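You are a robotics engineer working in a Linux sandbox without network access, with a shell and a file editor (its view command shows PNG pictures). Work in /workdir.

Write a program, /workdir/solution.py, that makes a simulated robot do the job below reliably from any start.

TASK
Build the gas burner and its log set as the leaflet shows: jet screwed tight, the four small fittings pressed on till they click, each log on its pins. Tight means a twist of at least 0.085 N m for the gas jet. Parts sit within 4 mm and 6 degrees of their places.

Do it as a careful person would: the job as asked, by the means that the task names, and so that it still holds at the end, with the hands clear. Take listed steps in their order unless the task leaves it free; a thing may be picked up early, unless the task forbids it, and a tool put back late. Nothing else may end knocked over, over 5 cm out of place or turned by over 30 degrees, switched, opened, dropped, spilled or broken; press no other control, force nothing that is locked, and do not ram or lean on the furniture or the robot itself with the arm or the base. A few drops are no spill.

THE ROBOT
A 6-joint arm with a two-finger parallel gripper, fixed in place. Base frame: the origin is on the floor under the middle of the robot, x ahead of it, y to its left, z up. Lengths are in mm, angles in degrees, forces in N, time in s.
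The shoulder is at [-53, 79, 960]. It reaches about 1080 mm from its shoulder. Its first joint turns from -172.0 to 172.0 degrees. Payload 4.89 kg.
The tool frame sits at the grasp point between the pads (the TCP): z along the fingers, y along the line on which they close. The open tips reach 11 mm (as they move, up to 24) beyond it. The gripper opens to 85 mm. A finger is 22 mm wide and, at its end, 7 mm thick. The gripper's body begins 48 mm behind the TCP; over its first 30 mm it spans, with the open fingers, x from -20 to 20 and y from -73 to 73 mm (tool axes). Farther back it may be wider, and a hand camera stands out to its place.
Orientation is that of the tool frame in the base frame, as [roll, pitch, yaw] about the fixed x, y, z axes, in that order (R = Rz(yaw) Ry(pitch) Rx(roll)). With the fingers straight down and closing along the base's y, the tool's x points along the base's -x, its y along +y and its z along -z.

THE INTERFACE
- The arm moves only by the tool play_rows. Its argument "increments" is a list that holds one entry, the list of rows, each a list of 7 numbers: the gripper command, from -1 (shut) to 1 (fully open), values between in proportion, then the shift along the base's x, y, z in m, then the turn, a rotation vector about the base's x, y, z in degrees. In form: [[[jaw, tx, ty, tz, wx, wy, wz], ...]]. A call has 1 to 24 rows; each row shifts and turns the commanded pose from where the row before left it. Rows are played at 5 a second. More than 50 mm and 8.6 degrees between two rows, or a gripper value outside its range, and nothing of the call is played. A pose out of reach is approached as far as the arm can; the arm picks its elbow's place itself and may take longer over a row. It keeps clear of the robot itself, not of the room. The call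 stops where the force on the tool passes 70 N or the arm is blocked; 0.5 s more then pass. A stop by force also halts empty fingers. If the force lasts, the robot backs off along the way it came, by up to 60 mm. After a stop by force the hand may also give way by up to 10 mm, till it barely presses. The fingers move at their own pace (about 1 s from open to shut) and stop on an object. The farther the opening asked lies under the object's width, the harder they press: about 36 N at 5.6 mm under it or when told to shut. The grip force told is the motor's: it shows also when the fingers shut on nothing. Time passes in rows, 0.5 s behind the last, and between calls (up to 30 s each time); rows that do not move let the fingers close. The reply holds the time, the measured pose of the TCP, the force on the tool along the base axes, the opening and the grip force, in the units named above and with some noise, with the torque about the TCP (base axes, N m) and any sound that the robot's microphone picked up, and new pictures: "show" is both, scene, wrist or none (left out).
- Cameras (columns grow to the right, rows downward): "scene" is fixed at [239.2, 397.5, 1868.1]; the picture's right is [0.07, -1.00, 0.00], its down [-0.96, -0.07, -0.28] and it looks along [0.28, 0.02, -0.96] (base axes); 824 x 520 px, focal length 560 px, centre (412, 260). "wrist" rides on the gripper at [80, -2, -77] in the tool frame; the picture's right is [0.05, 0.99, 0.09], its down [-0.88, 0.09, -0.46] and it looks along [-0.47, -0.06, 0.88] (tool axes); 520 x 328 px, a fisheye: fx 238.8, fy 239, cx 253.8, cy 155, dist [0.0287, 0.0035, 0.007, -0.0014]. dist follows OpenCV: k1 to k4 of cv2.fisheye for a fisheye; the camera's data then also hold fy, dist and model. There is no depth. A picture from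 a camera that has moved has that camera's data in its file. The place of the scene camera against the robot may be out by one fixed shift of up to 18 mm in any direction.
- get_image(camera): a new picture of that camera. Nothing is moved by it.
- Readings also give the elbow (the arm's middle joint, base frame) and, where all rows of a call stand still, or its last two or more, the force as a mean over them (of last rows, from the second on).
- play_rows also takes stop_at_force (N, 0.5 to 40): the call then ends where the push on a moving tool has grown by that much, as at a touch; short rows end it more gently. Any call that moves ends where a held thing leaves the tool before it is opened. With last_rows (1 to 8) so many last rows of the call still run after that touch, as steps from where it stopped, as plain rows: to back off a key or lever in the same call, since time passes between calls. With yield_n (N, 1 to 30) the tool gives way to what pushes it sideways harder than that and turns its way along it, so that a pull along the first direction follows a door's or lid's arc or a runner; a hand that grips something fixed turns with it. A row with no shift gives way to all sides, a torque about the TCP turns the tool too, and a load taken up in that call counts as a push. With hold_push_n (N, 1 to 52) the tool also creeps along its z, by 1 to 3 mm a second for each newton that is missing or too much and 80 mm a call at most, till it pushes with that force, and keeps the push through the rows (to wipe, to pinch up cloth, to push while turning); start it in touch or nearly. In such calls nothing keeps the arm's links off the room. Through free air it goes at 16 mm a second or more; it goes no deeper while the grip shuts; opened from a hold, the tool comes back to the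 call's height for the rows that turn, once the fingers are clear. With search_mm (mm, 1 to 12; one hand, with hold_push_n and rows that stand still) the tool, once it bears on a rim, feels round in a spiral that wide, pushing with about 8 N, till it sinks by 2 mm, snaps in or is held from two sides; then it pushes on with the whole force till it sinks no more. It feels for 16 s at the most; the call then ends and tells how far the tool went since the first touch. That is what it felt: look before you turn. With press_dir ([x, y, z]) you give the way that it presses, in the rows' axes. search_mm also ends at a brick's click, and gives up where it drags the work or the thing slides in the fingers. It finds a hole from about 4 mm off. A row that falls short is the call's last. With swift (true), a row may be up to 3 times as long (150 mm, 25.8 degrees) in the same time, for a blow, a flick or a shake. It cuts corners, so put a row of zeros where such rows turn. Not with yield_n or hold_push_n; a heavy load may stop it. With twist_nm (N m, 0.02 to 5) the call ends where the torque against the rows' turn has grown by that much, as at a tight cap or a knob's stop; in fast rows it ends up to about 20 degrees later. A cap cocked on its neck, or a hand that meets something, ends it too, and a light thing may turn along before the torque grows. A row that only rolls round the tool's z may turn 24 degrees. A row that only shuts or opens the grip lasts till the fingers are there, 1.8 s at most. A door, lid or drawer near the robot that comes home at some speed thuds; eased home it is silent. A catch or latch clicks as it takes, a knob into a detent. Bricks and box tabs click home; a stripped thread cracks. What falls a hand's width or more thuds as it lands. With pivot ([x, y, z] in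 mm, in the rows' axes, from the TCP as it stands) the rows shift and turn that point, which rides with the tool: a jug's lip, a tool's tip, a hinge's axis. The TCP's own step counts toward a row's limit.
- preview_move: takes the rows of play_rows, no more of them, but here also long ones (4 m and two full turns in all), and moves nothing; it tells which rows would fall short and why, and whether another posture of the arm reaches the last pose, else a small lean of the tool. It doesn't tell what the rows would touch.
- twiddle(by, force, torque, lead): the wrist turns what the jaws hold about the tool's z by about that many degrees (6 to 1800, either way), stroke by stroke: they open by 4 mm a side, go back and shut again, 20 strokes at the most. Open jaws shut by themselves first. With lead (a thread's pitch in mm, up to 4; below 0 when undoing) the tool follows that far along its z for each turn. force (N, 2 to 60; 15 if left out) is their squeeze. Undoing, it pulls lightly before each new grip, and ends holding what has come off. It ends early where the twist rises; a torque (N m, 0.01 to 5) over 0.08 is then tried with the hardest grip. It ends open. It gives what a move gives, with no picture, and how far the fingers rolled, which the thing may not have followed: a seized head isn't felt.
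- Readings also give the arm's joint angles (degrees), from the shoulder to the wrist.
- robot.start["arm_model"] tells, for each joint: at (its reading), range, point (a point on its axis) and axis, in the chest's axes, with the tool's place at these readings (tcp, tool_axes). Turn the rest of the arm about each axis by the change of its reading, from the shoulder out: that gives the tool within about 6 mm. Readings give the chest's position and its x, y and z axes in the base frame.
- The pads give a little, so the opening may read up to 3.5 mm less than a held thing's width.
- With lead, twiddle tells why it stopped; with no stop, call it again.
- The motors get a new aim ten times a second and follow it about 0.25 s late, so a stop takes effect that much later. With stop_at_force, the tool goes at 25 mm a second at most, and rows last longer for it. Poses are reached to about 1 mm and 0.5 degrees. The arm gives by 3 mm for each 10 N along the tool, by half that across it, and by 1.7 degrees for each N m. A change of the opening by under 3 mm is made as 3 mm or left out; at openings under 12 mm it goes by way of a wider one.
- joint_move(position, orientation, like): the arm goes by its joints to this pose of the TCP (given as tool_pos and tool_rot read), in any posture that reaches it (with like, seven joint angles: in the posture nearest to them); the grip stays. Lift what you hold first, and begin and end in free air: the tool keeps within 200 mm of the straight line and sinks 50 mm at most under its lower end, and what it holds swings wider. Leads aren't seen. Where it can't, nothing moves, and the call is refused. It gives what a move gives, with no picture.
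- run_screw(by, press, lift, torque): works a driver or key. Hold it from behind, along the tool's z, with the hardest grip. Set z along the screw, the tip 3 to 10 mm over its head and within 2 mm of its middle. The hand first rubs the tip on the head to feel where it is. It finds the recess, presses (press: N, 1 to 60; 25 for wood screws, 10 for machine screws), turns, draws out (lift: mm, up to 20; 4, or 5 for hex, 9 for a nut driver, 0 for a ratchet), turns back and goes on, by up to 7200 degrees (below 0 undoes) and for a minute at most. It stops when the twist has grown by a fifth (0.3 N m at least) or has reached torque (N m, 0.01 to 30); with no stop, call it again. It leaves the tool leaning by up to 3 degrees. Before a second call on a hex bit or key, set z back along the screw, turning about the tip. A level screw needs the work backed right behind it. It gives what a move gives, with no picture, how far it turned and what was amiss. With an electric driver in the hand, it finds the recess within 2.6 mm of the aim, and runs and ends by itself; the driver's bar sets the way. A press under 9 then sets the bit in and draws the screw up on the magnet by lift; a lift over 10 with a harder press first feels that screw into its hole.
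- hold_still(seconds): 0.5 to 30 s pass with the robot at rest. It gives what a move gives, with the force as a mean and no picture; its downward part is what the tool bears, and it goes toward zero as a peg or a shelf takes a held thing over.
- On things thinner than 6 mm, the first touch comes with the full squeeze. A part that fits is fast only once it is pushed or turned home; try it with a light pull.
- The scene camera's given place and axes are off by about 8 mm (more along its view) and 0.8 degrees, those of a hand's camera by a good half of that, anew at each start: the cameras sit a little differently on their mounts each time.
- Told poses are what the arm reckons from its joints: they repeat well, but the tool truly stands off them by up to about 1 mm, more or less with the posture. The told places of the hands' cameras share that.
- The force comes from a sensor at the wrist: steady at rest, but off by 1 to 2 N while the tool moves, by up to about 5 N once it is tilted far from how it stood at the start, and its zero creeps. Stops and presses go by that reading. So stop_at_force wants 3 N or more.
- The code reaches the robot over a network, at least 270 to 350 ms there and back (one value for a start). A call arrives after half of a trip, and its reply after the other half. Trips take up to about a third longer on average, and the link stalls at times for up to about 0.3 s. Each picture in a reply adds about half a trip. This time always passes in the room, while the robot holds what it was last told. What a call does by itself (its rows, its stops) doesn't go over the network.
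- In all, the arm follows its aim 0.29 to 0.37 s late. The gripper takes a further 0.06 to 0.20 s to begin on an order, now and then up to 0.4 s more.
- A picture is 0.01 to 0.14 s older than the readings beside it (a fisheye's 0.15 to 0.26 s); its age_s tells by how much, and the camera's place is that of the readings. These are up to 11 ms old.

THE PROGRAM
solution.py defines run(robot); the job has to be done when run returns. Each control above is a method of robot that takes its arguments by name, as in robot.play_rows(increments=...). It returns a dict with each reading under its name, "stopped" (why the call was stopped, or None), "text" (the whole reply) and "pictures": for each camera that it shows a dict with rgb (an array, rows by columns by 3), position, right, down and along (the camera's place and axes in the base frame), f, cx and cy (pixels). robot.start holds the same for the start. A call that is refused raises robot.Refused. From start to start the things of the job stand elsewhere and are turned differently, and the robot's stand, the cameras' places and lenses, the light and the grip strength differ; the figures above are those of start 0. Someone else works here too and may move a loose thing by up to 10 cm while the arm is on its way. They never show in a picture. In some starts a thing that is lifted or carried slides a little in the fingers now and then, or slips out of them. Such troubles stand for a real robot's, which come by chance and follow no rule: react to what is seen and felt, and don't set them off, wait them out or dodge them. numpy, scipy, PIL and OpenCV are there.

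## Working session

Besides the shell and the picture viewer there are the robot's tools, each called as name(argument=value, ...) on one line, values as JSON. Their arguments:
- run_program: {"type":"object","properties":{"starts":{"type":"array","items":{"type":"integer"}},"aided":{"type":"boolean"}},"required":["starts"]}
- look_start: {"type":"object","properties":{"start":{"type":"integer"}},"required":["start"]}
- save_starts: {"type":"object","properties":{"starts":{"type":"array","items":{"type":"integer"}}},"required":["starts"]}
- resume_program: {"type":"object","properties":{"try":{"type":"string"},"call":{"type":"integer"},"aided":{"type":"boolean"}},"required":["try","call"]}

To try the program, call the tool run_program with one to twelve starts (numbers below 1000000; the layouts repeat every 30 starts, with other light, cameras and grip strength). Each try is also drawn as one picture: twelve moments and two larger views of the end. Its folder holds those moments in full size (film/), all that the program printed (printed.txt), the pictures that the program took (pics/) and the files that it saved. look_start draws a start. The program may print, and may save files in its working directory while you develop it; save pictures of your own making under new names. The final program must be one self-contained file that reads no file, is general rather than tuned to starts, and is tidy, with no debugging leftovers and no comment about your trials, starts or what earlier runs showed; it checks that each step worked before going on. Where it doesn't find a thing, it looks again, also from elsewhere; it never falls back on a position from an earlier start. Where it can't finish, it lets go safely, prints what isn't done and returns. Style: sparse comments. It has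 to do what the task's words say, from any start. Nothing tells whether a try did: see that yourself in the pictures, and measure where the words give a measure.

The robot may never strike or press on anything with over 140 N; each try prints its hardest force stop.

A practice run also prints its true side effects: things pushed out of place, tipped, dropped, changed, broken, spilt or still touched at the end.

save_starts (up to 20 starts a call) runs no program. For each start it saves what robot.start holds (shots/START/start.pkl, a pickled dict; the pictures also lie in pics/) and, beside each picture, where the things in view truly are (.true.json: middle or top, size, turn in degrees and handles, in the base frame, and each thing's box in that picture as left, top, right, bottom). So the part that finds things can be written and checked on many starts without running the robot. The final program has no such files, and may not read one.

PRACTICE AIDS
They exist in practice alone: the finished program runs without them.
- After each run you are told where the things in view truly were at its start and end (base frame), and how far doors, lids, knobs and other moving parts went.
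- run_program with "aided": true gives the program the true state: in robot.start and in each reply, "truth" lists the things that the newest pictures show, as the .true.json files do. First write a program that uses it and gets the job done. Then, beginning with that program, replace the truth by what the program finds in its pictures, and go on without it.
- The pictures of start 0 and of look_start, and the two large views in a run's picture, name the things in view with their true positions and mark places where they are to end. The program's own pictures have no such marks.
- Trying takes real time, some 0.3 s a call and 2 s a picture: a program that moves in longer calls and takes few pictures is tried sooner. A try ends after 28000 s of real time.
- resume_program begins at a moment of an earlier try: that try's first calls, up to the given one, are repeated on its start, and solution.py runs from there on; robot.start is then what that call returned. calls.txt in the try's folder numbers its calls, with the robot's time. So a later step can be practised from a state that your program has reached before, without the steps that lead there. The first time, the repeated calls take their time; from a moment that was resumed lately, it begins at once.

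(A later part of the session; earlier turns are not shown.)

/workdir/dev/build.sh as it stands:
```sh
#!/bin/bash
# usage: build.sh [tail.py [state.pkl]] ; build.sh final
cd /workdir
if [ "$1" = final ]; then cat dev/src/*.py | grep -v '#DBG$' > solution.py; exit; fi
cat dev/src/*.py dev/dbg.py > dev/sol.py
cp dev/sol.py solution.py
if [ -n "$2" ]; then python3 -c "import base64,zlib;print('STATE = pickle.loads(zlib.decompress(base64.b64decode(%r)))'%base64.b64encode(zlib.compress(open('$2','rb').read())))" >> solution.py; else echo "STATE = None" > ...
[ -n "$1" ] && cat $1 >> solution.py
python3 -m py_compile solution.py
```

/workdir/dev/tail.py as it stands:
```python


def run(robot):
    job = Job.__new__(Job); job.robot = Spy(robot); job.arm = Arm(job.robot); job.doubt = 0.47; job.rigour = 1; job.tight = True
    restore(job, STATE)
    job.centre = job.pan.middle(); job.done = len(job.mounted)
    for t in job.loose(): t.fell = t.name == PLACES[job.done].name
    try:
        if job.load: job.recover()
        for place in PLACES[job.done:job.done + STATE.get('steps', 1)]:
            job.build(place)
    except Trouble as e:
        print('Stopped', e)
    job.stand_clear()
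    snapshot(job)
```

```bash
cd /workdir; cat dev/src/07_bench.py dev/src/06_grasps.py
```

```text
# ---------------------------------------------------------------- moving about and looking

SEARCH_ORDER = ['oak log', 'ash log', 'burner bar', 'grate bar', 'grate bar', 'birch log', 'birch log', 'charred log',
                'igniter button', 'flame sensor', 'pilot hood', 'spark electrode', 'gas jet']
SURE = 0.35
# Radius of each arc from which the table is surveyed, and the side to which the camera is turned on it.
ARCS = (620, -90), (480, -45), (700, -135)


class Bench:
    """What the robot knows of the table, and how it moves over it."""

    def __init__(self, robot):
        self.robot, self.arm = robot, Arm(robot)
        self.things, self.mounted = [], []
        self.pan = self.table = self.palette = None
        self.load = self.held = None
        self.doubt, self.rigour = 0.47, 1.0
        scene = View(robot.start['pictures']['scene']).T
        self.centre = scene[:3, 3] + scene[:3, 2] * (SHOULDER[2] - 220 - scene[2, 3]) / scene[2, 2]

    def room(self, *without):
        return Room(self.table, [t for t in self.things if t is not self.load and t not in without])

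    def loose(self):
        return [t for t in self.things if t.name in HOLDS and t not in self.mounted]

    def scenery(self, *without):
        return [(t.shape, self.arm.T @ self.held if t is self.load else t.T) for t in self.things if t not in without]

    def gap(self, T):
        room = self.room()
        gap = room.hand_gap(T, self.arm.width)
        return min(gap, room.gap(self.load.shape.boxes, T @ self.held)) if self.load else gap

    def overhang(self, T):
        """How far the fingers and their load reach below the TCP."""
        points = corners(hand_boxes(round(self.arm.width))[:4], T)
        if self.load:
            points = np.vstack([points, apply(T @ self.held, self.load.shape.points)])
        return T[2, 3] - points[:, 2].min()

    def route(self, goal):
        a, b = posture(self.arm.T), posture(goal)
        ends = [min(self.gap(T), 8) - 1.5 for T in (self.arm.T, goal)]
        if norm(goal[:3, 3] - self.arm.T[:3, 3]) < 70 and abs(a - b)[3:].max() < 25:
            path = between(self.arm.T, goal, 15, 4)
            if all(self.gap(T) > min(ends) for T in path):
                return path
        for height, radius in sorted(itertools.product((90, 120, 155, 200, 250, 310), (999, 600, 480, 380)),
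                                     key=lambda v: v[0] - v[1] / 3):
            over = [np.r_[q[:2], max(q[2], self.table.height + height + self.overhang(T)), q[3:]]
                    for q, T in ((a, self.arm.T), (b, goal))]
            inner = [np.r_[q[0], min(q[1], radius), q[2:]] for q in over]
            legs = [sweep(p, q) for p, q in zip([a, over[0], *inner, over[1]], [over[0], *inner, over[1], b])]
            needs = ends[0], ends[0], 18, ends[1], ends[1]
            if all(self.gap(T) > needs[k] for k in (2, 1, 3, 0, 4) for T in legs[k]):
                return sum(legs, [])
        raise Trouble('no free way for the arm')

    def go(self, goal):
        arm = self.arm
        for _ in range(2):
            if stop := arm.follow(self.route(goal)):
                raise Trouble(f'the arm {stop}')
            if norm(arm.T[:3, 3] - goal[:3, 3]) < 6:
                return
            note('short', arm.T[:3, 3] - goal[:3, 3], posture(goal))  #DBG
        BARRED.append(posture(goal))
        raise Trouble('the arm fell short of a pose')

    def view_of(self, target, distance, side=None, pitch=20):
        """Takes a picture of a point from the nearest free pose to the one asked."""
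        side = bearing(self.arm.T[:3, 0]) if side is None else side
        changes = itertools.product(range(-165, 181, 15), range(-60, 21, 10), (0, 30, 60, 110))
        for veer, lean, more in sorted(changes, key=lambda c: abs(c[0]) / 3 + abs(c[1]) + c[2] / 2):
            T = self.arm.aimed(target, distance + more, hand_axes(side + veer, pitch + lean))
            if reachable(T) and T[2, 3] - self.overhang(T) > self.table.height + 45 and self.gap(T) > 22:
                self.go(T)
                return self.arm.look()
        raise Trouble('no free place to look from')

    def overview(self, radius, side):
        """Pictures from along an arc high over the table."""
        turns = np.clip(bearing(self.centre - SHOULDER) + np.arange(-60, 49, 18), -91, 125)
        views = []
        for b in turns if bearing(self.arm.T[:3, 3] - SHOULDER) < turns[3] else turns[::-1]:
            T = pose(SHOULDER + radius * heading(b) + 80 * UP, hand_axes(b + side))
            if not self.table:
                self.arm.follow(sweep(posture(self.arm.T), posture(T)))
            elif self.gap(T) > 15:
                self.go(T)
            views.append(self.arm.look())
        return views

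    def survey(self):
        """Finds the pan, the camera's error, the table and the parts."""
        views = []
        for arc in ARCS:
            views += self.overview(*arc)
            T, mount, agree = find_pan([v.again(self.arm.mount) for v in views], self.centre)
            if agree > 0.5:
                break
        else:
            raise Trouble('the burner pan is not to be seen')
        self.set_out(T, mount, views)
        inward = bearing(SHOULDER - self.pan.middle())
        for x, y, distance, side, pitch in ((-70, -20, 215, -120, 25), (70, -20, 215, -60, -5), (0, 0, 280, -20, 25),
                                            (-60, -40, 235, 20, -15), (80, -30, 215, 70, 25), (0, -20, 235, 130, 5)):
            views.append(self.view_of(apply(T, (x, y, DECK)), distance, inward + side, pitch))
        for reaches in (9, 7, 5, 4, 3, 2), (2, 1.5, 1.5):
            T, mount, agree = calibrate(T, views, mount, (), reaches)
        note('pan', T[:3, 3], agree, 'mount', mount[:3, 3], turn_vector(mount[:3, :3]))  #DBG
        self.set_out(T, mount, views)
        arcs = list(ARCS[1:])
        for name in SEARCH_ORDER:
            while not self.discover(name, views, SURE if arcs else 0.7 * SURE) and arcs:
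                views += self.overview(*arcs.pop())
        self.discover('wooden rest', views, 0)

    def set_out(self, T, mount, views):
        self.pan, self.arm.mount = Thing('burner pan', T), mount
        self.palette = Palette(T, [v.again(mount) for v in views])
        self.table = Table(T, views, self.palette)
        self.things = [self.pan, find_leaflet(self.pan, views, self.palette, self.table)]

    def discover(self, name, views, least):
        thing, worth = find(name, views, self.palette, self.table.height, self.table.area, self.things)
        note(name, worth, thing and off(thing))  #DBG
        if worth > least:
            self.things.append(thing)
        return worth > least

    def seek(self, thing, name, views, area):
        """The likeliest part of that name on the table, else on the pan or on other parts, and its worth."""
        known = [t for t in self.things[1:] if t is not thing and t.name != 'wooden rest']
        ways, floor = range(len(LIES[name]) if name in SMALL or thing.fell else 1), self.table.height
        found = [find(name, views, self.palette, floor, area, known + [self.pan], ways, thing.fell)]
        if found[0][1] > 2 * SURE:
            return found[0]
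        rim = cv2.convexHull(np.float32(apply(self.pan.T, self.pan.shape.points)[:, :2]))
        size, deck = cv2.intersectConvexConvex(np.float32(area), rim)
        if size > 100:
            found.append(find(name, views, self.palette, floor + DECK, deck[:, 0],
                              known + [Thing('studs', self.pan.T)], ways, thing.fell, 'pan'))
        if thing.fell and name not in SMALL:
            alike = [t for t in known if t.shape.tone == thing.shape.tone or t.name == 'leaflet']
            guesses = [thing.T] + [t.T for t, _ in found if t]
            found.append(rummage(name, views, self.palette, floor, area, [self.pan] + self.mounted, alike, guesses))
        return max(found, key=lambda f: f[1])

    def spot(self, thing, views, area, least=SURE):
        """Looks for a loose part in the pictures; tells whether it is there."""
        keep(self, f'spot{self.things.index(thing)}')  #DBG
        found, worth = self.seek(thing, thing.name, views, area)
        note('spot', thing.name, worth, found and off(found))  #DBG
        if there := worth > least * (0.85 + self.rigour / 2 if thing.name in SMALL else self.rigour):
            thing.T = found.T
        draw(views[0], [(thing.shape, thing.T)], 'spot')  #DBG
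        return there

    def mistaken(self, thing, views):
        """Tells whether a small part looks more like another one, and if so swaps the two."""
        rivals = [t for t in self.loose() if t.name in SMALL and thing.name in SMALL]
        best = max(rivals, key=lambda t: self.seek(thing, t.name, views, disc(thing.middle(), 15))[1], default=thing)
        thing.T, best.T = best.T, thing.T
        if best is not thing: note('TROUBLE', 'mistaken', thing.name, best.name)  #DBG
        return best is not thing

    def search(self, thing):
        """Looks for a part round where it was, then all over the table."""
        place, side = thing.middle(), bearing(self.arm.T[:3, 0])
        return self.spot(thing, [self.view_of(place, 300, side + veer) for veer in (0, 80, -80)], disc(place, 200)) \
            or any(self.spot(thing, self.overview(*arc), self.table.area) for arc in ARCS)

    def close_views(self, thing):
        """Pictures of a part from close by, a long one lying across the first."""
        side = bearing(self.arm.T[:3, 0])
        if thing.name not in SMALL:
            side += wrap(bearing(thing.T[:3, 0]) + 90 - side, 180)
        views = [self.view_of(thing.middle(), 160 + 0.4 * thing.shape.radius, side)]
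        if propped(thing):
            if thing.fell and self.room().hand_gap(self.arm.T, 85) > 15:
                self.arm.jaws(85)
            side, end = bearing(self.arm.T[:3, 0]), 0.67 * thing.shape.radius * thing.T[:3, 0]
            views += [self.view_of(thing.middle() + s * end, 190, side + s * 90, -5) for s in (-1, 1)]
        return views

    def orient(self, thing, views, up):
        """Tells a part's underside from its top: by bark or ports if it lies flat, else by how it was set down."""
        def flip():
            thing.T = thing.T @ pose(2 * thing.shape.middle * UP, rx(180))
            settle(thing, views, self.scenery(thing), 2)

        if thing.name == 'burner bar':
            if thing.T[2, 2] < -0.9:
                flip()
            if thing.fell and thing.T[2, 2] > 0.9 and not any(shows_ports(thing, v) for v in views):
                flip()
        elif thing.name in TOP_LOGS:
            if thing.T[:3, 2] @ (up if abs(thing.T[2, 2]) < 0.9 else UP) < 0:
                flip()
            seen = bark(thing, views[0])
            if thing.T[2, 2] > 0.97:
                if thing.bark is None or not thing.fell:
                    thing.bark = seen
                note('bark', max(np.sum(thing.bark * s) for s in (seen, seen[::-1, ::-1])))  #DBG
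                if max(np.sum(thing.bark * s) for s in (seen, seen[::-1, ::-1])) < thing.likeness:
                    thing.likeness -= 0.05
                    flip()
        if thing.fell: note('orient', roll_of(thing), off(thing))  #DBG

    def review(self, thing, views):
        """Looks where the parts next to a fallen one have been knocked to."""
        for other in self.loose():
            if other is not thing and Room(self.table, [other]).gap(thing.shape.boxes, thing.T, False) < Room.FAR:
                self.spot(other, views, disc(other.middle(), 60))

    def locate(self, thing):
        """Finds a loose part from close by, wherever it has got to."""
        up = thing.T[:3, 2]
        for least in [1.5 * SURE] + [SURE] * 4:
            place, views = thing.middle(), self.close_views(thing)
            if self.spot(thing, views, disc(place, 40), least):
                if norm(thing.middle() - place) < 25 and not self.mistaken(thing, views):
                    self.orient(thing, views, up)
                    if thing.fell and thing.name not in SMALL:
                        self.review(thing, views)
                    return
            elif not self.search(thing):
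                break
        thing.fell = True
        raise Trouble(f'the {thing.name} is not to be seen')

    def assembly(self):
        """The pan and what is mounted on it, as one shape."""
        return Shape(*[Solid(s.tone, apply(inverse(self.pan.T) @ t.T, s.points), s.trust)
                       for t in [self.pan] + self.mounted for s in t.shape.solids])

    def move_pan(self, T):
        change = T @ inverse(self.pan.T)
        for thing in [self.pan] + self.mounted:
            thing.T = change @ thing.T

    def register(self, view):
        """Fits the pan and what is on it to a fresh picture."""
        T, agree = fit_pose(self.assembly(), self.pan.T, [view], (2, 2, 0.6, 0.02, 0.02, 0.6),
                            self.scenery(self.pan, *self.mounted), reaches=(4, 3, 2, 1.5))
        note('register', T[:3, 3] - self.pan.T[:3, 3], turn_vector(T[:3, :3] @ self.pan.T[:3, :3].T), agree)  #DBG
        if agree < self.doubt:
            if not self.search_pan():
                self.doubt = max(0.25, agree - 0.1)
            raise Trouble('the burner pan had to be found anew')
        self.move_pan(T)

    def search_pan(self):
        """Finds the pan from high up; tells whether it has moved."""
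        views, others = self.overview(*ARCS[0]), self.scenery(self.pan, self.load, *self.mounted)
        shape, fits = self.assembly(), []
        for T in self.pan.T, *patches('burner pan', views, self.palette, self.table, others):
            T = T @ pose(R=rz(180 * (T[:3, 0] @ self.pan.T[:3, 0] < 0)))
            fits.append(fit_pose(shape, T, views, (20, 20, 0.1, 0.02, 0.02, 5), others, reaches=(9, 7, 5, 4, 3, 2)))
        T = max(fits, key=lambda f: f[1])[0]
        note('pan found', T[:3, 3] - self.pan.T[:3, 3], [f[1] for f in fits])  #DBG
        moved = norm(T[:3, 3] - self.pan.T[:3, 3]) > 3
        self.move_pan(T)
        return moved


# ---------------------------------------------------------------- grasps

# Width between the pads, the point to hold, and how far below it the fingertips may reach.
Hold = namedtuple('Hold', 'width contact depth')
HOLDS = {
    'gas jet': Hold(18, (0, 0, 8), 6),
    'igniter button': Hold(23.6, (0, 0, 11), 8.5),
    'pilot hood': Hold(16.8, (0, 0, 9.5), 7),
    'spark electrode': Hold(16.8, (0, 0, 10.5), 7),
    'flame sensor': Hold(16.6, (0, 0, 9), 7),
    'burner bar': Hold(25.6, (40, 0, 15), 7),
    'grate bar': Hold(17.4, (0, 0, 51), 8),
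    'oak log': Hold(46, (0, 0, 14.6), 11),
    'ash log': Hold(40, (0, 0, 15), 11),
    'birch log': Hold(28.6, (0, 0, 10.8), 8),
    'charred log': Hold(28.8, (0, 0, 10.8), 8),
}
Grasp = namedtuple('Grasp', 'cost T opening')
Plan = namedtuple('Plan', 'cost grasp seat')


def pad_pose(contact, R, along, depth, width, opening, floor):
    """The tool pose with axes R whose pads straddle a line through the contact, centred on it."""
    down = unit(R[:, 2] - (R[:, 2] @ along) * along)
    lean = R[:, 2] @ along
    slope = max(abs(lean), 1e-3) / (R[:, 2] @ down)
    corner = np.array([11 * np.sign(R[:, 0] @ down), 0, tip_reach(width)])
    if abs(lean) < 1e-3:
        corner[0] = 0

    def placed(h):
        span = -h * slope + min(h / slope, 22 / (R[:, 2] @ down) - h * slope)
        return pose(contact + h * down - along * np.sign(lean) * (abs(lean) >= 1e-3) * span / 2 - R @ corner, R)

    lowest = min(corners(hand_boxes(round(w))[:4], placed(depth))[:, 2].min() for w in (width, opening))
    depth += min(0, lowest - floor) / -down[2]
    return placed(depth), depth


def ground(thing, table):
    """The height of what a part lies on: the table or the pan."""
    return table + DECK * (apply(thing.T, thing.shape.points)[:, 2].min() > table + DECK - 4)


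def grasps(thing, table, rolls=(0,)):
    """Ways to take a part as it lies, the handiest first; the first of the rolls is preferred."""
    hold, T, floor = HOLDS[thing.name], thing.T, ground(thing, table)
    small, upright = thing.name in SMALL, abs(T[2, 2]) > 0.8
    by_leg = thing.name == 'grate bar' and not upright
    pitches = (0, 15, -15, 25, -25, 35, -35, 40, -40, 45, -45, 50, -50, 55, -55, 60, -60)
    if small and upright:
        lines = [heading(bearing(T[:3, 0]) + a) for a in range(30, 390, 60 if thing.name == 'gas jet' else 20)]
    else:
        lines = [sign * T[:3, 2 if small or by_leg else 0] for sign in (1, -1)]
    shifts = (0,) if small else (0, -12, 12, -25, 25, -40, 40)
    spots = [(np.add(hold.contact, (x, 0, 0)), abs(x) / 8) for x in shifts]
    if by_leg:
        spots = [((leg, 0, z), 0) for leg in (-68, 68) for z in (18, 13)]
    out = []
    for along, pitch, (spot, cost), roll, margin in itertools.product(lines, pitches, spots, rolls, (7, 4)):
        across = unit(np.cross(along, UP))
        if thing.name == 'grate bar':
            across = max([*T.T[:3, :3], *-T.T[:3, :3]], key=across.dot)
        R = np.array([along, across, np.cross(along, across)]).T @ rx(roll) @ ry(pitch)
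        contact, opening = apply(T, spot), hold.width + 2 * margin
        if roll_of(thing):
            contact[2] = max(contact[2], floor + 13)
        for _ in range(3):
            grasp, depth = pad_pose(contact, R, along, hold.depth + abs(pitch) / 15, hold.width, opening, floor + 1.8)
            if not small or upright or R[:, 2] @ T[:3, 2] > -0.3:
                break
            # The fingertips must not reach far past the foot of a part that is to be stood up.
            tips = corners(hand_boxes(round(hold.width))[:2], inverse(T) @ grasp)
            contact = contact - T[:3, 2] * (2.5 + tips[:, 2].min())
        if depth > 3:
            cost += abs(pitch) / 15 + abs(abs(roll) - rolls[0]) / 4 + (7 - margin) / 2
            out.append(Grasp(cost + max(0, 6 - depth), grasp, opening))
    return sorted(out, key=lambda g: g.cost)


def tightness(room, poses, opening):
    """A cost for how close the hand comes to things at these poses; infinite where it cannot go."""
    cost = 0
    for T in poses:
        body = room.body_gap(T, opening) if reachable(T) else 0
        finger = room.finger_gap(T, opening) if body > 5 else 0
        if finger < 1:
            return np.inf
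        cost = max(cost, max(0, 16 - body) / 3 + max(0, 4 - finger) * 1.5)
    return cost


def awkwardness(T):
    """A cost for setting a part down with the hand at this pose."""
    if not reachable(T):
        return np.inf
    q = posture(T)
    return abs(q[3]) / 20 + abs(q[4] - 90) / 20 + max(0, abs(q[5]) - 130) / 10 + 8 * max(0, -T[2, 0])


def setting(room, name, held, seats, limit):
    """The cost and number of the handiest seat for a part that is held so."""
    best, opening = (limit, None), HOLDS[name].width + 9
    for cost, k in sorted((awkwardness(seat @ held), k) for k, seat in enumerate(seats)):
        if cost >= best[0]:
            break
        there, T = Room(room.table, room.things + [Thing(name, seats[k])]), seats[k] @ held
        cost += max(tightness(there, [T], opening), tightness(room, [shifted(T, 25 * UP)], opening))
        best = min(best, (cost, k), key=lambda b: b[0])
    return best


def plan(room, thing, seats, options, limit=30, settings=None):
    """The best of the grasps that serve both to take the part and to put it on one of the seats."""
    rest = Room(room.table, [t for t in room.things if t is not thing])
    best, settings, most = None, {} if settings is None else settings, limit
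    for k, grasp in enumerate(options):
        if grasp.cost + settings.get(k, [0])[0] >= limit or not reachable(grasp.T):
            continue
        held = inverse(thing.T) @ grasp.T
        if any(seat[2, :3] @ held[:3, 2] < -0.4 for seat in seats):
            cost = grasp.cost + tightness(room, [backed(grasp.T, d) for d in (0, 20, 40)], grasp.opening)
            if cost < limit and k not in settings:
                settings[k] = setting(rest, thing.name, held, seats, most - grasp.cost)
            if cost < limit and settings[k][1] is not None and cost + settings[k][0] < limit:
                limit = cost + settings[k][0]
                best = Plan(limit, grasp, seats[settings[k][1]])
    return best


def raking(room, thing):
    """The pose in which the shut fingers hook behind a part, and the pull that brings it nearer or into the open."""
    skin, tip, best = apply(thing.T, thing.shape.skin()), tip_reach(0), (np.inf, None)
    inset, floor = min(40, room.table.inset(thing) - 5), ground(thing, room.table.height)
    far, lift = norm((thing.middle() - SHOULDER)[:2]) > 750, 8 * UP * (floor > room.table.height)
    arms = [0] if thing.name in SMALL else np.array([-0.6, 0.6, -0.3, 0.3]) * thing.shape.radius
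    for arm, veer in itertools.product(arms, (0, 10, -10, 20, -20, 35, -35) if far else range(0, 360, 15)):
        spot = apply(thing.T, HOLDS[thing.name].contact) + arm * thing.T[:3, 0]
        out = heading(bearing(spot - SHOULDER) + veer)
        lane = skin[abs((skin - spot) @ np.cross(out, UP)) < 12]
        stops = (Thing(thing.name, shifted(thing.T, lift - d * out)) for d in range(20, 90 if far else 50, 10))
        free = len(list(itertools.takewhile(
            lambda t: room.gap(t.shape.boxes, t.T, False) > 3 and room.table.inset(t) > inset, stops)))
        for lean, lap, camera in itertools.product(range(10, 60, 5), (16, 10, 6), (1, -1)):
            cost = lean / 10 + far * abs(veer) / 15 - lap / 3 - free - abs(arm) / 15
            if not free or cost >= best[0]:
                continue
            R = hand_axes(bearing(camera * out), camera * lean)
            back = camera * R[:, 0]
            touch = lane[(lane @ back).argmax()]
            touch = touch + 2.5 * back - ((touch - spot) @ R[:, 1]) * R[:, 1]
            lap = min(lap, (touch[2] - floor - 2.5) / -R[2, 2])
            T, pull = pose(touch + 11 * back + (lap - tip) * R[:, 2], R), -10 * (free + 1) * out
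            cost += tightness(room, [T, backed(T, 40), shifted(T, pull / 2), shifted(T, pull)], 0)
            best = min(best, (cost, (T, pull)), key=lambda b: b[0])
    return best[1]
```

```bash
cd /workdir; cat dev/src/08_hands.py dev/src/09_job.py
```

```text
# ---------------------------------------------------------------- handling

# A part's place in the pan's frame, and how far above it the part is clear of its pins.
Place = namedtuple('Place', 'name x y z yaw entry')
PLACES = [
    Place('gas jet', -122, SPINE, 22.2, None, 8),
    Place('burner bar', 0, SPINE, 34, 0, 12),
    *[Place(name, x, STUD_ROW, 20.2, None, 10) for name, x in STUDS.items()],
    *[Place('grate bar', x, SPINE, DECK, 90, 14) for x in (-80, 80)],
    Place('ash log', 0, SPINE - 45, 71, 0, 22.5),
    Place('oak log', 0, SPINE + 45, 71, 0, 22.5),
    Place('birch log', -79, SPINE, 105.2, 115, 15),
    Place('birch log', 79, SPINE, 105.2, 65, 15),
    Place('charred log', 0, SPINE, 105.2, 90, 15),
]
HANDY = 6, 9
PADS = np.array([0, 0, 16])
# Shifts and turns, in the tool's axes, by which a part may have slid between the pads.
SLIDES = [(0, 0, 3.5, 0, 0, 0), (0, 0, 7, 0, 0, 0)]
TIPS = [(0, 0, 0, 0, 4.5, 0), (0, 0, 0, 0, -4.5, 0)]
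WIDE_SLIDES = [(x, 0, z, 0, tip, 0) for tip in (0, 6, -6, 12, -12) for x in range(-8, 9, 4) for z in (-4, 0, 5, 10)]


def squared(held):
    """The pose in the hand of a part whose flat sides have laid themselves against the pads."""
    side = held[:3, abs(held[1, :3]).argmax()]
    return pose(PADS, swing(side * np.sign(side[1]), (0, 1, 0))) @ pose(-PADS) @ held


class Hands(Bench):
    def grip(self, thing, grasp):
        """Takes hold of a part if it is still where it was seen."""
        arm, held, before = self.arm, inverse(grasp.T) @ thing.T, thing.middle()
        arm.jaws(grasp.opening)
        self.go(backed(grasp.T, 35))
        view = arm.look()
        agree = settle(thing, [view], self.scenery(thing), 2, shifts=() if thing.name in SMALL else (-3.5, 3.5))
        note('last look', agree, thing.middle() - before, off(thing))  #DBG
        draw(view, [(thing.shape, thing.T)], 'last')  #DBG
        if agree < (0.25 if thing.fell else 0.4 * self.rigour) or norm(thing.middle() - before) > 5:
            return False
        T = shifted(grasp.T, thing.middle() - before)
        arm.trim(backed(T, 35))
        if not arm.slide(T[:3, 3] - arm.T[:3, 3], 5, 7):
            arm.trim(T)
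            held = shifted(held, (T[:3, 3] - arm.T[:3, 3]) @ T[:3, :3] * (1, 0, 1))
            arm.jaws(0)
            note('gripped', arm.width, arm.force, arm.T[:3, 3] - T[:3, 3])  #DBG
            if abs(arm.width + 1 - HOLDS[thing.name].width) < (14 if roll_of(thing) else 4):
                flat = thing.name in ('grate bar', 'burner bar')
                self.load, self.held, arm.holding = thing, squared(held) if flat else held, arm.width
                arm.slide(25 * UP, 8)
                note('lifted', arm.width, arm.force, arm.torque)  #DBG
                return True
            arm.jaws(grasp.opening)
        arm.line(backed(T, 40))
        return False

    def release(self, margin=5):
        """Opens the fingers a little and draws the hand back."""
        arm, thing = self.arm, self.load
        thing.T, arm.holding, self.load = arm.T @ self.held, 0, None
        arm.jaws(max(arm.width, HOLDS[thing.name].width) + 2 * margin)
        arm.line(backed(arm.T, 40), 10)

    def put(self, T):
        """Sets the held part down on the table."""
        arm = self.arm
        self.go(shifted(T, 30 * UP) @ inverse(self.held))
        self.measure(arm.look())
        arm.trim(shifted(T, 25 * UP) @ inverse(self.held))
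        arm.slide(-19 * UP, 4, 4) or arm.slide(-8 * UP, 1.5, 3)
        note('put', (arm.T @ self.held)[2, 3] - T[2, 3], arm.force)  #DBG
        self.release()

    def recover(self):
        """Frees the hand after a step that went wrong."""
        arm, thing = self.arm, self.load
        arm.play([np.zeros(6)] * 5)
        if thing and arm.width > 2 and (arm.holding or self.gap(arm.T) >= Room.FAR):
            arm.slide(30 * UP, 4, 25)
            self.put(thing.T)
        elif thing:
            # The fingers may have shut on the top of a part that has come down.
            arm.jaws(arm.width + 10 if arm.width > 2 else 0)
            self.reckon_fall(thing)
        arm.line(raised(arm.T, 50))

    def reckon_fall(self, thing):
        """Guesses where a part that slipped has landed: on its pins, or on whatever lay under it."""
        T, seat, room = self.arm.T @ self.held, self.nearest_seat(self.place_for(thing)), self.room()
        fall, self.load = apply(T, thing.shape.middle) - thing.middle(), None
        if norm((T - seat)[:2, 3]) < (4 if thing.name in SMALL else 10):
            thing.T = seat
            self.mounted.append(thing)
            return
        thing.T, thing.fell = shifted(thing.T, fall * (1, 1, 0)), True
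        thing.spin(bearing(T[:3, 0]) - bearing(thing.T[:3, 0]))
        while thing.name not in SMALL and room.gap(thing.shape.boxes, thing.T, False) < 0:
            thing.T = shifted(thing.T, 5 * UP)

    def free_spots(self, thing, shun):
        """Places on the table with room round them, the best first."""
        chart = Chart(self.table.area, 10, 20)
        free = np.uint8(chart.within)
        inset = cv2.distanceTransform(free, cv2.DIST_L2, 5) * chart.step
        for other in self.room(thing).things:
            cells = (apply(other.T, other.shape.points)[:, :2] - chart.xy[0, 0]) / chart.step
            cv2.fillConvexPoly(free, cv2.convexHull(np.int32(cells)), 0)
        free[~chart.within] = 1
        space = cv2.distanceTransform(free, cv2.DIST_L2, 5) * chart.step
        strain = np.maximum(abs(norm(chart.xy - SHOULDER[:2], axis=2) - 650) - 130, 0)
        score = 50 + np.minimum(space, 100) + 0.5 * np.minimum(inset, 120) - 0.5 * strain \
            - 0.03 * norm(chart.xy - thing.middle()[:2], axis=2)
        for point in shun:
            score -= np.maximum(220 - norm(chart.xy - point[:2], axis=2), 0)
        score[(inset < 50) | (space < 35)] = 0
        return [np.r_[chart.xy[at], self.table.height] for at, worth in chart.peaks(score, 25, 55) if worth > 0]

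    def ways(self, thing):
        """The grasps that suit the mounting of a part."""
        options = grasps(thing, self.table.height)
        if thing.name not in SMALL and thing.T[2, 2] < 0.99:
            return []
        if thing.name == 'gas jet':
            return [g for g in options if g.T[2, 2] < -0.999]
        if thing.name == 'burner bar':
            tab = apply(thing.T, (122, 0, 12))
            return [g for g in options if 55 < apply(inverse(g.T), tab)[0] < 88]
        return options

    def all_ways(self, thing):
        rolls = (0,) if thing.name == 'burner bar' else (20, -20, 10, -10, 0)
        return grasps(thing, self.table.height, rolls if roll_of(thing) else (0, 10, -10))

    def stages(self, thing, shun, R, ways, seats, limit):
        """Spots and headings on the table at which a part that lies like R can be taken to one of the seats."""
        lie = resting(thing.name, R)
        options = ways(Thing(thing.name, shifted(lie, self.table.height * UP)))
        room, found, settings = self.room(thing), [], {}
        for spot, yaw in itertools.product(self.free_spots(thing, shun), range(0, 360, 30)):
            move = pose(spot, rz(yaw)) @ pose(-self.table.height * UP)
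            there = Thing(thing.name, pose(spot, rz(yaw)) @ lie)
            if self.table.inset(there) > 20 \
                    and all(room.gap(thing.shape.boxes, shifted(there.T, h * UP), False) > 12 for h in (0, 25, 50)):
                onward = plan(Room(self.table, room.things + [there]), there, seats,
                              [g._replace(T=move @ g.T) for g in options], limit, settings)
                found += [pose(spot, rz(yaw))] * bool(onward)
            if len(found) > 7:
                break
        return found

    def next_stages(self, thing, shun):
        """Poses on the table that bring a part nearer to being mounted: first righted, then as it lies."""
        name, roll = thing.name, roll_of(thing)
        R = thing.T[:3, :3] if name in STUDS else np.eye(3)
        R = ry(90) if R[2, 2] < -0.8 else R
        spots = self.stages(thing, shun, R, self.ways, self.seats(self.place_for(thing)), HANDY[name in SMALL])
        # A part that has rolled over is turned back in steps, the bar high enough for the leaning hand.
        step, above = (55, 0) if name != 'burner bar' or not roll else (50, 12) if abs(roll) < 135 else (64, 30)
        righted = [shifted(T @ resting(name, R @ rx(roll - np.clip(roll, -step, step))), above * UP) for T in spots]
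        yield righted
        if thing.fell and angle_between(R[2], thing.T[2, :3]) > 35:
            R = max(LIES[name] + [lie.T for lie in LIES[name]], key=lambda lie: lie[2] @ thing.T[2, :3])
            yield [T @ resting(name, R) for T in self.stages(thing, shun, R, self.all_ways, righted, 16)]

    def fetch(self, thing, shun=()):
        """Moves a part to where it is easier to take, or first what is in the way."""
        options, stages = self.all_ways(thing), []
        for more in self.next_stages(thing, shun):
            stages += more
            if found := plan(self.room(), thing, more, options):
                note('fetch', thing.name, len(stages), found.cost, posture(found.grasp.T).round(), found.seat[:3, 3])  #DBG
                if self.grip(thing, found.grasp):
                    self.put(found.seat)
                return
        others = [t for t in self.loose() if t is not thing and not shun]
        if found := plan(self.room(*others), thing, stages, options):
            T = found.grasp.T
            self.make_way(others, [T, backed(T, 40), found.seat @ inverse(thing.T) @ T], found.grasp.opening)
        elif stroke := raking(self.room(thing), thing):
            self.rake(thing, *stroke)
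        elif stroke := raking(self.room(thing, *others), thing):
            self.make_way(others, [stroke[0], shifted(*stroke)], 0)
        else:
            raise Trouble(f'the {thing.name} cannot be reached')

    def make_way(self, things, poses, opening):
        thing = max(things, key=lambda t: tightness(Room(self.table, [t]), poses, opening))
        note('TROUBLE', 'in the way', thing.name)  #DBG
        self.locate(thing)
        self.fetch(thing, [poses[0][:3, 3], *linkage(posture(poses[0]))[1]])

    def rake(self, thing, T, pull):
        """Draws a part that cannot be gripped where it lies aside with the shut fingers."""
        arm = self.arm
        note('rake', thing.name, posture(T).round(), pull)  #DBG
        arm.jaws(0)
        self.go(backed(T, 40))
        arm.trim(backed(T, 40))
        arm.slide(T[:3, 3] - arm.T[:3, 3], 4, 4)
        arm.slide(pull, 4, 20)
        note('raked', arm.force, arm.T[:3, 3] - T[:3, 3])  #DBG
        arm.line(shifted(backed(arm.T, 15), 25 * UP), 10)
        thing.T = shifted(thing.T, pull * (1 if thing.name in SMALL else 0.5))

    def place_for(self, thing):
        return [p for p in PLACES if p.name == thing.name][sum(t.name == thing.name for t in self.mounted)]

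    def measure(self, view, widely=True):
        """Fits the held part, which may have slid or tipped between the pads, to a picture."""
        tool, thing = self.arm.T, self.load
        others = () if thing.name in SMALL else self.scenery(thing)
        keep(self, 'measure')  #DBG

        def fit(starts):
            return fit_pose(thing.shape, tool @ self.held, [view], (0.5, 0.6, 1, 0.7, 1, 1), others,
                            tool[:3, :3], (5, 4, 3, 2, 1.5), apply(tool, PADS), starts)

        T, agree = fit(SLIDES if thing.name in SMALL else TIPS + SLIDES)
        if thing.name in SLENDER and agree < 0.75 and (tipped := fit(TIPS))[1] > agree + 0.09:
            T, agree = tipped
        wide = None  #DBG
        if widely and agree < 0.5 and (wide := fit(WIDE_SLIDES))[1] > max(0.5, agree + 0.15):
            T, agree = wide
        held = inverse(tool) @ T  #DBG
        note('measure', 100 if wide else 4, apply(held, thing.shape.middle) - apply(self.held, thing.shape.middle), turn_vector(held[:3, :3] @ self.held[:3, :3].T), agree, off(Thing(thing.name, T)))  #DBG
        if agree > (0.35 if widely else 0.5) * self.rigour:
            self.held = inverse(tool) @ T
        return agree > 0.35 * self.rigour

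    def seats(self, place):
        yaws = range(0, 360, 15) if place.yaw is None else [place.yaw + a for a in (0, 180)]
        loose = pose(4 * UP if place.name in STUDS else (0, 0, 0))
        return [self.pan.T @ loose @ pose(place[1:4], rz(a)) for a in yaws[:1 if place.name == 'burner bar' else None]]

    def nearest_seat(self, place):
        """The seat that asks the least turn of the held part."""
        R = (self.arm.T @ self.held)[:3, :3]
        if place.yaw is None:
            return pose(apply(self.pan.T, place[1:4]), swing(R[:, 2], UP) @ R)
        return max(self.seats(place), key=lambda seat: seat[:3, 0] @ R[:, 0])

    def align(self, place, clear):
        """Brings the held part over its pins by sight, that far clear of them."""
        arm, high = self.arm, clear > 20
        for _ in range(3):
            view = arm.look()
            self.register(view)
            seen = self.measure(view, high)
            draw(view, [(self.load.shape, arm.T @ self.held), (self.assembly(), self.pan.T)], 'align')  #DBG
            if high and not seen:
                raise Trouble('the part does not sit in the fingers as it should')
            goal = shifted(self.nearest_seat(place), (place.entry + clear) * UP) @ inverse(self.held)
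            far = norm(goal[:3, 3] - arm.T[:3, 3])
            arm.trim(goal)
            note('aligned', far, arm.T[:3, 3] - goal[:3, 3], turn_vector(arm.T[:3, :3] @ goal[:3, :3].T))  #DBG
            if far < 1.5:
                break

    def height(self, place):
        """How far the held part is above its seat."""
        return (self.arm.T @ self.held)[2, 3] - self.pan.T[2, 3] - place.z


# ---------------------------------------------------------------- the job

# The fingers' opening, and the height on a fitting at which their tips bear when they press it on.
PRESS = {'pilot hood': (0, 36), 'spark electrode': (5, 28.6), 'flame sensor': (0, 44), 'igniter button': (0, 21.2)}
# Offsets along and across the pads at which a part is tried; before each zero it is aligned anew.
PROBES = (0, 0), (0, 0), (2, 0), (-2, 0), (0, 0), (0, 1.8), (0, -1.8), (4, 0), (-4, 0)


class Job(Hands):
    done, tight = 0, False

    def take(self, place):
        """Gets a part into the hand in a way that suits its place; returns the seat to make for."""
        if not any(t.name == place.name for t in self.loose()) \
                and not any(self.discover(place.name, self.overview(*arc), SURE / 2) for arc in ARCS):
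            raise Trouble(f'the {place.name} is not to be seen')
        thing = min((t for t in self.loose() if t.name == place.name),
                    key=lambda t: (not t.fell, norm(t.middle() - self.pan.middle())))
        for _ in range(8):
            self.locate(thing)
            found = plan(self.room(), thing, self.seats(place), self.ways(thing), HANDY[thing.name in SMALL] + 2)
            if not found:
                self.fetch(thing)
                continue
            note('plan', thing.name, found.cost, posture(found.grasp.T).round(), posture(found.seat @ inverse(thing.T) @ found.grasp.T).round())  #DBG
            if self.grip(thing, found.grasp):
                return found.seat
        raise Trouble(f'the {thing.name} could not be taken')

    def ease(self, place):
        """Lowers the held part, giving way to the pins' chamfers; tells whether it went on."""
        arm, still = self.arm, [np.zeros(6)] * 2
        arm.play(still)
        force, torque = arm.force, arm.torque
        if not arm.slide(-(self.height(place) + 4.5) * UP, 1.5, 4):
            return False
        for _ in range(16):
            push, wrench = arm.force - force, (arm.torque - torque)[2]
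            note('ease', self.height(place), push, arm.torque - torque)  #DBG
            if self.height(place) < (5 if place.name == 'gas jet' else 2):
                break
            aside = np.round(unit(push[:2])) * (norm(push[:2]) > max(1.2, 0.35 * push[2]))
            veer = 0.5 * np.sign(wrench) * (place.yaw is not None and abs(wrench) > 0.1)
            step = np.r_[aside, -1.5 * (push[2] < 5), 0, 0, veer]
            if not step.any():
                break
            arm.play([step] + still)
        arm.slide(max(0, (arm.force - force)[2] / 2.5 - 0.5) * UP, 3)
        return (1 if place.name == 'gas jet' else -3) < self.height(place) < max(5.5, place.entry - 7)

    def lower(self, place):
        """Feels the held part onto its pins."""
        arm = self.arm
        across = unit(arm.T[:3, 1] * (1, 1, 0))
        for a, b in PROBES:
            if not (a or b):
                self.align(place, 3)
            miss = a * np.cross(across, UP) + b * across
            note('try', a, b)  #DBG
            arm.trim(shifted(self.nearest_seat(place), miss + (place.entry + 3) * UP) @ inverse(self.held))
            if self.ease(place):
                return
            arm.slide((place.entry + 3 - self.height(place)) * UP, 3)
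        raise Trouble(f'the {place.name} does not go onto its place')

    def screw(self, thing):
        """Runs the jet down its thread, then turns on till the wrist feels it stand fast."""
        arm, flats = self.arm, apply(thing.T, (0, 0, 5 + tip_reach(18)))
        arm.jaws(30)
        above = pose(flats + 30 * UP, hand_axes(bearing(arm.T[:3, 0])))
        self.go(above)
        arm.trim(above)
        arm.slide(flats - arm.T[:3, 3], 4, 5)
        for _ in range(4):
            if arm.read(self.robot.twiddle(by=1500, force=15, torque=0.12, lead=1)):
                slack = arm.torque[2]
                arm.jaws(0)
                for _ in range(25 * (arm.width > 15)):
                    arm.play([(0, 0, 0, 0, 0, -1), np.zeros(6), np.zeros(6)])
                    note('twist', arm.torque[2] - slack)  #DBG
                    if arm.torque[2] - slack > 0.2:
                        print(f'gas jet: tightened with {arm.torque[2] - slack:.2f} N m')
                        self.tight = True
                        break
            arm.jaws(30)
            if self.tight:
                break
            arm.slide(flats - 2 * UP - arm.T[:3, 3], 4, 5)
        arm.line(backed(arm.T, 40), 10)

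    def clicked(self):
        return self.arm.heard.rfind('snap') > self.arm.heard.rfind('pop')

    def press(self, thing):
        """Presses a fitting down with the fingertips till it clicks."""
        arm, (opening, height) = self.arm, PRESS[thing.name]
        top = apply(thing.T, (0, 0, height))
        arm.jaws(opening)
        side, room = bearing(arm.T[:3, 0]), self.room(thing)
        poses = [pose(top + tip_reach(opening) * UP, hand_axes(side + a)) for a in range(-180, 180, 15)]
        T = min(poses, key=lambda T: tightness(room, [T], opening) + angle_between(T[:3, 0], heading(side)) / 90)
        self.go(shifted(T, 25 * UP))
        arm.trim(shifted(T, 15 * UP))
        arm.slide(-19 * UP, 2, 5)
        note('touched', arm.T[:3, 3] - T[:3, 3], arm.force)  #DBG
        for _ in range(10):
            if self.clicked() or arm.force[2] > 52 or arm.T[2, 3] < T[2, 3] - 6:
                break
            arm.play([(0, 0, -1.5, 0, 0, 0)] * 2 + [np.zeros(6)])
            note('pressing', arm.T[:3, 3] - T[:3, 3], arm.force)  #DBG
        for _ in range(5):
            if arm.force[2] > 6:
                arm.play([(0, 0, (arm.force[2] - 3) / 3, 0, 0, 0), np.zeros(6)])
        arm.jaws(16)
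        arm.slide(25 * UP, 6)

    def mount(self, place):
        """Takes the part, puts it on its place and lets go."""
        arm = self.arm
        seat = self.take(place)
        thing, arm.heard = self.load, ''
        self.go(shifted(seat, (place.entry + 28) * UP) @ inverse(self.held))
        self.align(place, 28)
        arm.trim(shifted(self.nearest_seat(place), (place.entry + 3) * UP) @ inverse(self.held))
        snapshot(self)  #DBG
        self.lower(place)
        seat = self.nearest_seat(place)
        self.release()
        thing.T = seat
        self.mounted.append(thing)

    def in_place(self, thing):
        """Tells whether a slanting look from some side shows the part where it belongs."""
        side = bearing(self.arm.T[:3, 0])
        for veer in (0, 60, 120, 200, 280):
            view = self.view_of(thing.middle(), 175 + 0.5 * thing.shape.radius, side + veer, -10)
            self.register(view)
            keep(self, f'check{self.things.index(thing)}')  #DBG
            turns = [(0, 0, 0, 0, 0, a) for a in (15, 30, 45) if thing.name == 'gas jet']
            T, agree = fit_pose(thing.shape, thing.T, [view], (1, 1, 1, 1, 1, 1), self.scenery(thing), starts=turns)
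            miss = apply(T, thing.shape.middle) - thing.middle()
            note('check', thing.name, miss, turn_vector(thing.T[:3, :3].T @ T[:3, :3]), agree, off(thing))  #DBG
            draw(view, [(thing.shape, T)], 'check')  #DBG
            if agree > self.rigour * (0.45 if thing.name in ('grate bar', 'ash log') else 0.6) and norm(miss) < 3.5:
                return True
        return False

    def build(self, place):
        """Does one step of the leaflet, anew if it goes wrong."""
        for attempt in range(6):
            self.rigour = min(1.0, 1.1 - 0.1 * attempt)
            try:
                if attempt:
                    self.recover()
                if len(self.mounted) == self.done:
                    self.mount(place)
                thing = self.mounted[-1]
                if place.name in PRESS:
                    self.press(thing)
                elif not self.tight:
                    self.screw(thing)
                if not self.in_place(thing):
                    self.mounted.pop().fell = True
                    raise Trouble('it is not on its place')
                if not self.tight or place.name in PRESS and not self.clicked():
                    raise Trouble('it is not fast yet')
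                self.done += 1
                snapshot(self)  #DBG
                return
            except (Trouble, ValueError, self.robot.Refused) as trouble:
                print(f'{place.name}: {trouble}')
                note('TROUBLE', place.name, trouble)  #DBG
        raise Trouble(f'the {place.name} could not be mounted')

    def stand_clear(self):
        """Sets down what is still in the hand and lifts the hand away."""
        arm = self.arm
        if self.load:
            with suppress(Trouble):
                self.recover()
        arm.holding = 0
        if self.load:
            arm.slide((self.table.height - arm.T[2, 3]) * UP, 4, 5)
            self.release()
        arm.line(raised(arm.T, max(0, SHOULDER[2] + 60 - arm.T[2, 3])))


def run(robot):
    robot = Spy(robot)  #DBG
    job = Job(robot)
    try:
        job.survey()
        snapshot(job)  #DBG
        for place in PLACES:
            job.build(place)
        print('The burner and its log set are built.')
    except Exception as trouble:
        print(f'Stopped: {trouble}. Not done:', ', '.join(place.name for place in PLACES[job.done:]))
    job.stand_clear()
    judge(job)  #DBG
    snapshot(job)  #DBG
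```

```bash
cd /workdir; cat dev/ex9.py dev/dbg.py; dev/build.sh dev/ex9.py
```

```text
class Drop(Job):
    def mount(self, place):
        if self.done not in self.which:
            return super().mount(place)
        self.which.remove(self.done)
        arm, rng = self.arm, self.rng
        self.take(place)
        thing, r = self.load, self.room()
        near = sorted([t for t in self.loose() if t is not thing and t.name not in SMALL], key=lambda t: norm(t.middle() - thing.middle()))[:2]
        for _ in range(400):
            target = near[rng.integers(len(near))] if near and rng.random() < 0.9 else self.pan
            skin = apply(target.T, target.shape.skin())
            p = skin[rng.integers(len(skin))]
            q = apply(inverse(target.T), p)
            if target is self.pan and abs(q[0]) < 152 and abs(q[1]) < 105: continue
            there = Thing(thing.name, thing.T)
            there.spin(rng.uniform(-50, 50))
            c = p + there.T[:3, 0] * rng.uniform(-0.9, 0.9) * thing.shape.radius + there.T[:3, 1] * rng.uniform(-1, 1) * (25 if thing.name == 'grate bar' else 10)
            T = shifted(there.T, (c - there.middle()) * (1, 1, 0) + UP * max(rng.uniform(50, 90), skin[:, 2].max() - self.table.height + 8))
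            if thing.name == 'grate bar': T = T @ pose(R=rx(rng.uniform(-22, 22)))
            tool = T @ inverse(self.held)
            if reachable(tool) and r.gap(thing.shape.boxes, T) > 8 and r.hand_gap(tool, 60) > 10 and self.table.inset(Thing(thing.name, T)) > 70: break
        else:
            tool = arm.T
        self.go(tool)
        arm.holding = 0
        arm.jaws(arm.width + 14)
        arm.slide(25 * UP, 10); arm.jaws(0)
        snapshot(self)
        self.limit = DBG['calls'] + 420
        raise Trouble(f'DROPPED on {target.name}')

    limit = 1e9

    def search(self, thing):
        if thing.fell and DBG['calls'] > self.limit: raise KeyError('enough')
        return super().search(thing)


def run(robot):
    job = Drop(Spy(robot))
    job.rng = np.random.default_rng(int(robot.start['pictures']['scene']['rgb'].sum()))
    job.which = {6, 7, *job.rng.choice([1, 8, 9, 10, 11], 2, replace=False)}
    import builtins; say = builtins.print
    globals()['print'] = lambda *a, **k: say(*a, **k) if k else None
    try:
        job.survey()
        snapshot(job)
        for place in PLACES:
            job.build(place)
    except (Trouble, KeyError) as trouble:
        say(f'Stopped: {trouble}')
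    job.stand_clear()
    judge(job)
    snapshot(job)


# ---------------------------------------------------------------- development only
import pickle, base64, time, zlib
np.set_printoptions(precision=2, suppress=True, linewidth=200)
DBG = dict(truth={}, calls=0, t=0, n=0, log=[], t0=time.process_time())


def note(*a):
    print(f"[{DBG['calls']} {DBG['t']:.0f}s cpu{time.process_time() - DBG['t0']:.0f}]", *[f'{x:.2f}' if isinstance(x, (float, np.floating)) else x for x in a], file=open('notes.txt', 'a') if 'robot' in DBG else None, flush=True)


def off(thing):
    ts = DBG['truth'].get(thing.name)
    if not ts:
        return str(thing.middle().round(1))
    t = min(ts, key=lambda t: norm(thing.middle() - t['centre']))
    return f"off {(thing.middle() - t['centre']).round(1)} yaw {t['yaw']} tilt {t['tilt']}"


class Spy:
    def __init__(self, robot):
        self._r, self.Refused, self.start = robot, robot.Refused, robot.start
        self._eat(robot.start)
        DBG['robot'] = 1

    def _eat(self, r):
        fresh = {}
        for t in r.get('truth', []):
            if 'centre' in t:
                fresh.setdefault(t['name'], []).append(t)
        for n, ts in fresh.items():
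            old = [o for o in DBG['truth'].get(n, []) if n in ('birch log', 'grate bar') and all(norm(np.array(o['centre']) - t['centre']) > 20 for t in ts)]
            DBG['truth'][n] = ts + old[:1]
        DBG['t'] = r.get('time_s', DBG['t'])

    def __getattr__(self, name):
        def call(**k):
            r = getattr(self._r, name)(**k)
            DBG['calls'] += 1
            self._eat(r)
            if r.get('pictures', {}).get('wrist'): DBG['picture'] = r['pictures']['wrist']
            extra = {x: r[x] for x in r if not x.startswith('stopped in') and x not in ('stopped', 'text', 'time_s', 'tool_pos', 'tool_rot', 'ft_force', 'ft_torque', 'width', 'gripper_force', 'joint angles', 'elbow', 'pictures', 'truth', 'chest position', 'chest axes', 'mean force', "joints allow a turn about the tool's z of")}
            if name != 'get_image' and (r.get('stopped') or extra or name != 'play_rows'):
                note('   >', name, (r.get('stopped') or '')[:150].replace('the force on the tool changed by as much as was asked; the commanded pose now lies on the row', 'TOUCH').split("'s line")[0], extra, r['ft_force'], r['width'])
            DBG['log'].append((DBG['calls'], name, k, {x: r[x] for x in r if x != 'pictures'}))
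            return r
        return call


def draw(view, items, name, fx=2, crop=None):
    im = cv2.resize(view.rgb[:, :, ::-1], None, fx=fx, fy=fx, interpolation=cv2.INTER_CUBIC)
    for k, (shape, T) in enumerate(items):
        _, uv, _, _ = outline(view, shape, T, [i for j, i in enumerate(items) if j != k])
        for u in (uv + 0.5) * fx - 0.5:
            cv2.circle(im, (int(round(u[0] * 4)), int(round(u[1] * 4))), 2, ((0, 0, 255), (0, 255, 0), (255, 0, 255))[min(k, 2)], -1, cv2.LINE_AA, 2)
    cv2.imwrite(f"d{DBG['calls']:04d}_{name.replace(' ', '_')}.jpg", im, [cv2.IMWRITE_JPEG_QUALITY, 92])


def keep(job, tag):
    if 'picture' not in DBG: return
    pickle.dump(dict(state(job), picture=DBG['picture']), open(f"k{DBG['calls']:04d}_{tag}.pkl", 'wb'))


def snapshot(job, tag=''):
    pickle.dump(state(job), open(f"s{DBG['calls']:04d}.pkl", 'wb'))
    pickle.dump(DBG['log'], open('log.pkl', 'wb'))
    note('snapshot', tag)


def state(job):
    ix = lambda t: None if t is None else job.things.index(t)
    return dict(things=[(t.name, t.T) for t in job.things], extra=[(t.fell, t.bark) for t in job.things], mounted=[ix(t) for t in job.mounted], load=ix(job.load), held=job.held,
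             mount=job.arm.mount, opening=job.arm.opening, camera=job.arm.camera, table=job.table.__dict__, palette=job.palette.__dict__, calls=DBG['calls'],
             truth=DBG['truth'], tool=job.arm.T, width=job.arm.width, scene={k: v for k, v in job.robot.start['pictures']['scene'].items() if k != 'rgb'})


def ortho(T):
    if T is None: return None
    U, _, V = np.linalg.svd(T[:3, :3])
    return pose(T[:3, 3], U @ V)


def restore(job, s):
    job.things = [Thing(n, ortho(T)) for n, T in s['things']]
    for t, e in zip(job.things, s.get('extra', [])): t.fell, t.bark = e
    job.pan, job.mounted = job.things[0], [job.things[i] for i in s['mounted']]
    job.load, job.held = None if s['load'] is None else job.things[s['load']], ortho(s['held'])
    job.arm.mount, job.arm.opening, job.arm.camera = s['mount'], s['opening'], s['camera']
    job.table, job.palette = Table.__new__(Table), Palette.__new__(Palette)
    job.table.__dict__, job.palette.__dict__ = s['table'], s['palette']
    job.robot.start.setdefault('pictures', {})['scene'] = dict(s['scene'], rgb=np.zeros((8, 8, 3), np.uint8))
    DBG['calls'], DBG['truth'] = DBG['calls'] + s['calls'] + s.get('skew', 0), s['truth']


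def judge(job):
    if not DBG['truth']: return
    job.arm.look()
    tr = DBG['truth']; p = tr['burner pan'][0]
    P = pose(np.array(p['centre']) - 25 * UP, rz(p['yaw'])); bad = []; worst = 0
    for pl in PLACES:
        want = apply(P @ pose(pl[1:4], rz(pl.yaw or 0)), SHAPES[pl.name].middle)
        t = min(tr[pl.name], key=lambda t: norm(want - t['centre']))
        d = norm(want - t['centre']); a = 0 if pl.yaw is None else abs(wrap(t['yaw'] + 90 * (pl.name == 'grate bar') - p['yaw'] - pl.yaw, 360 if pl.name == 'burner bar' else 180))
        worst = max(worst, d)
        if d > 2.5 or a > 3 or t['tilt'] > 3: bad.append((pl.name, round(d, 1), a, t['tilt']))
    note('TROUBLE' if bad else 'JUDGE', bad or 'ok', worst)
```

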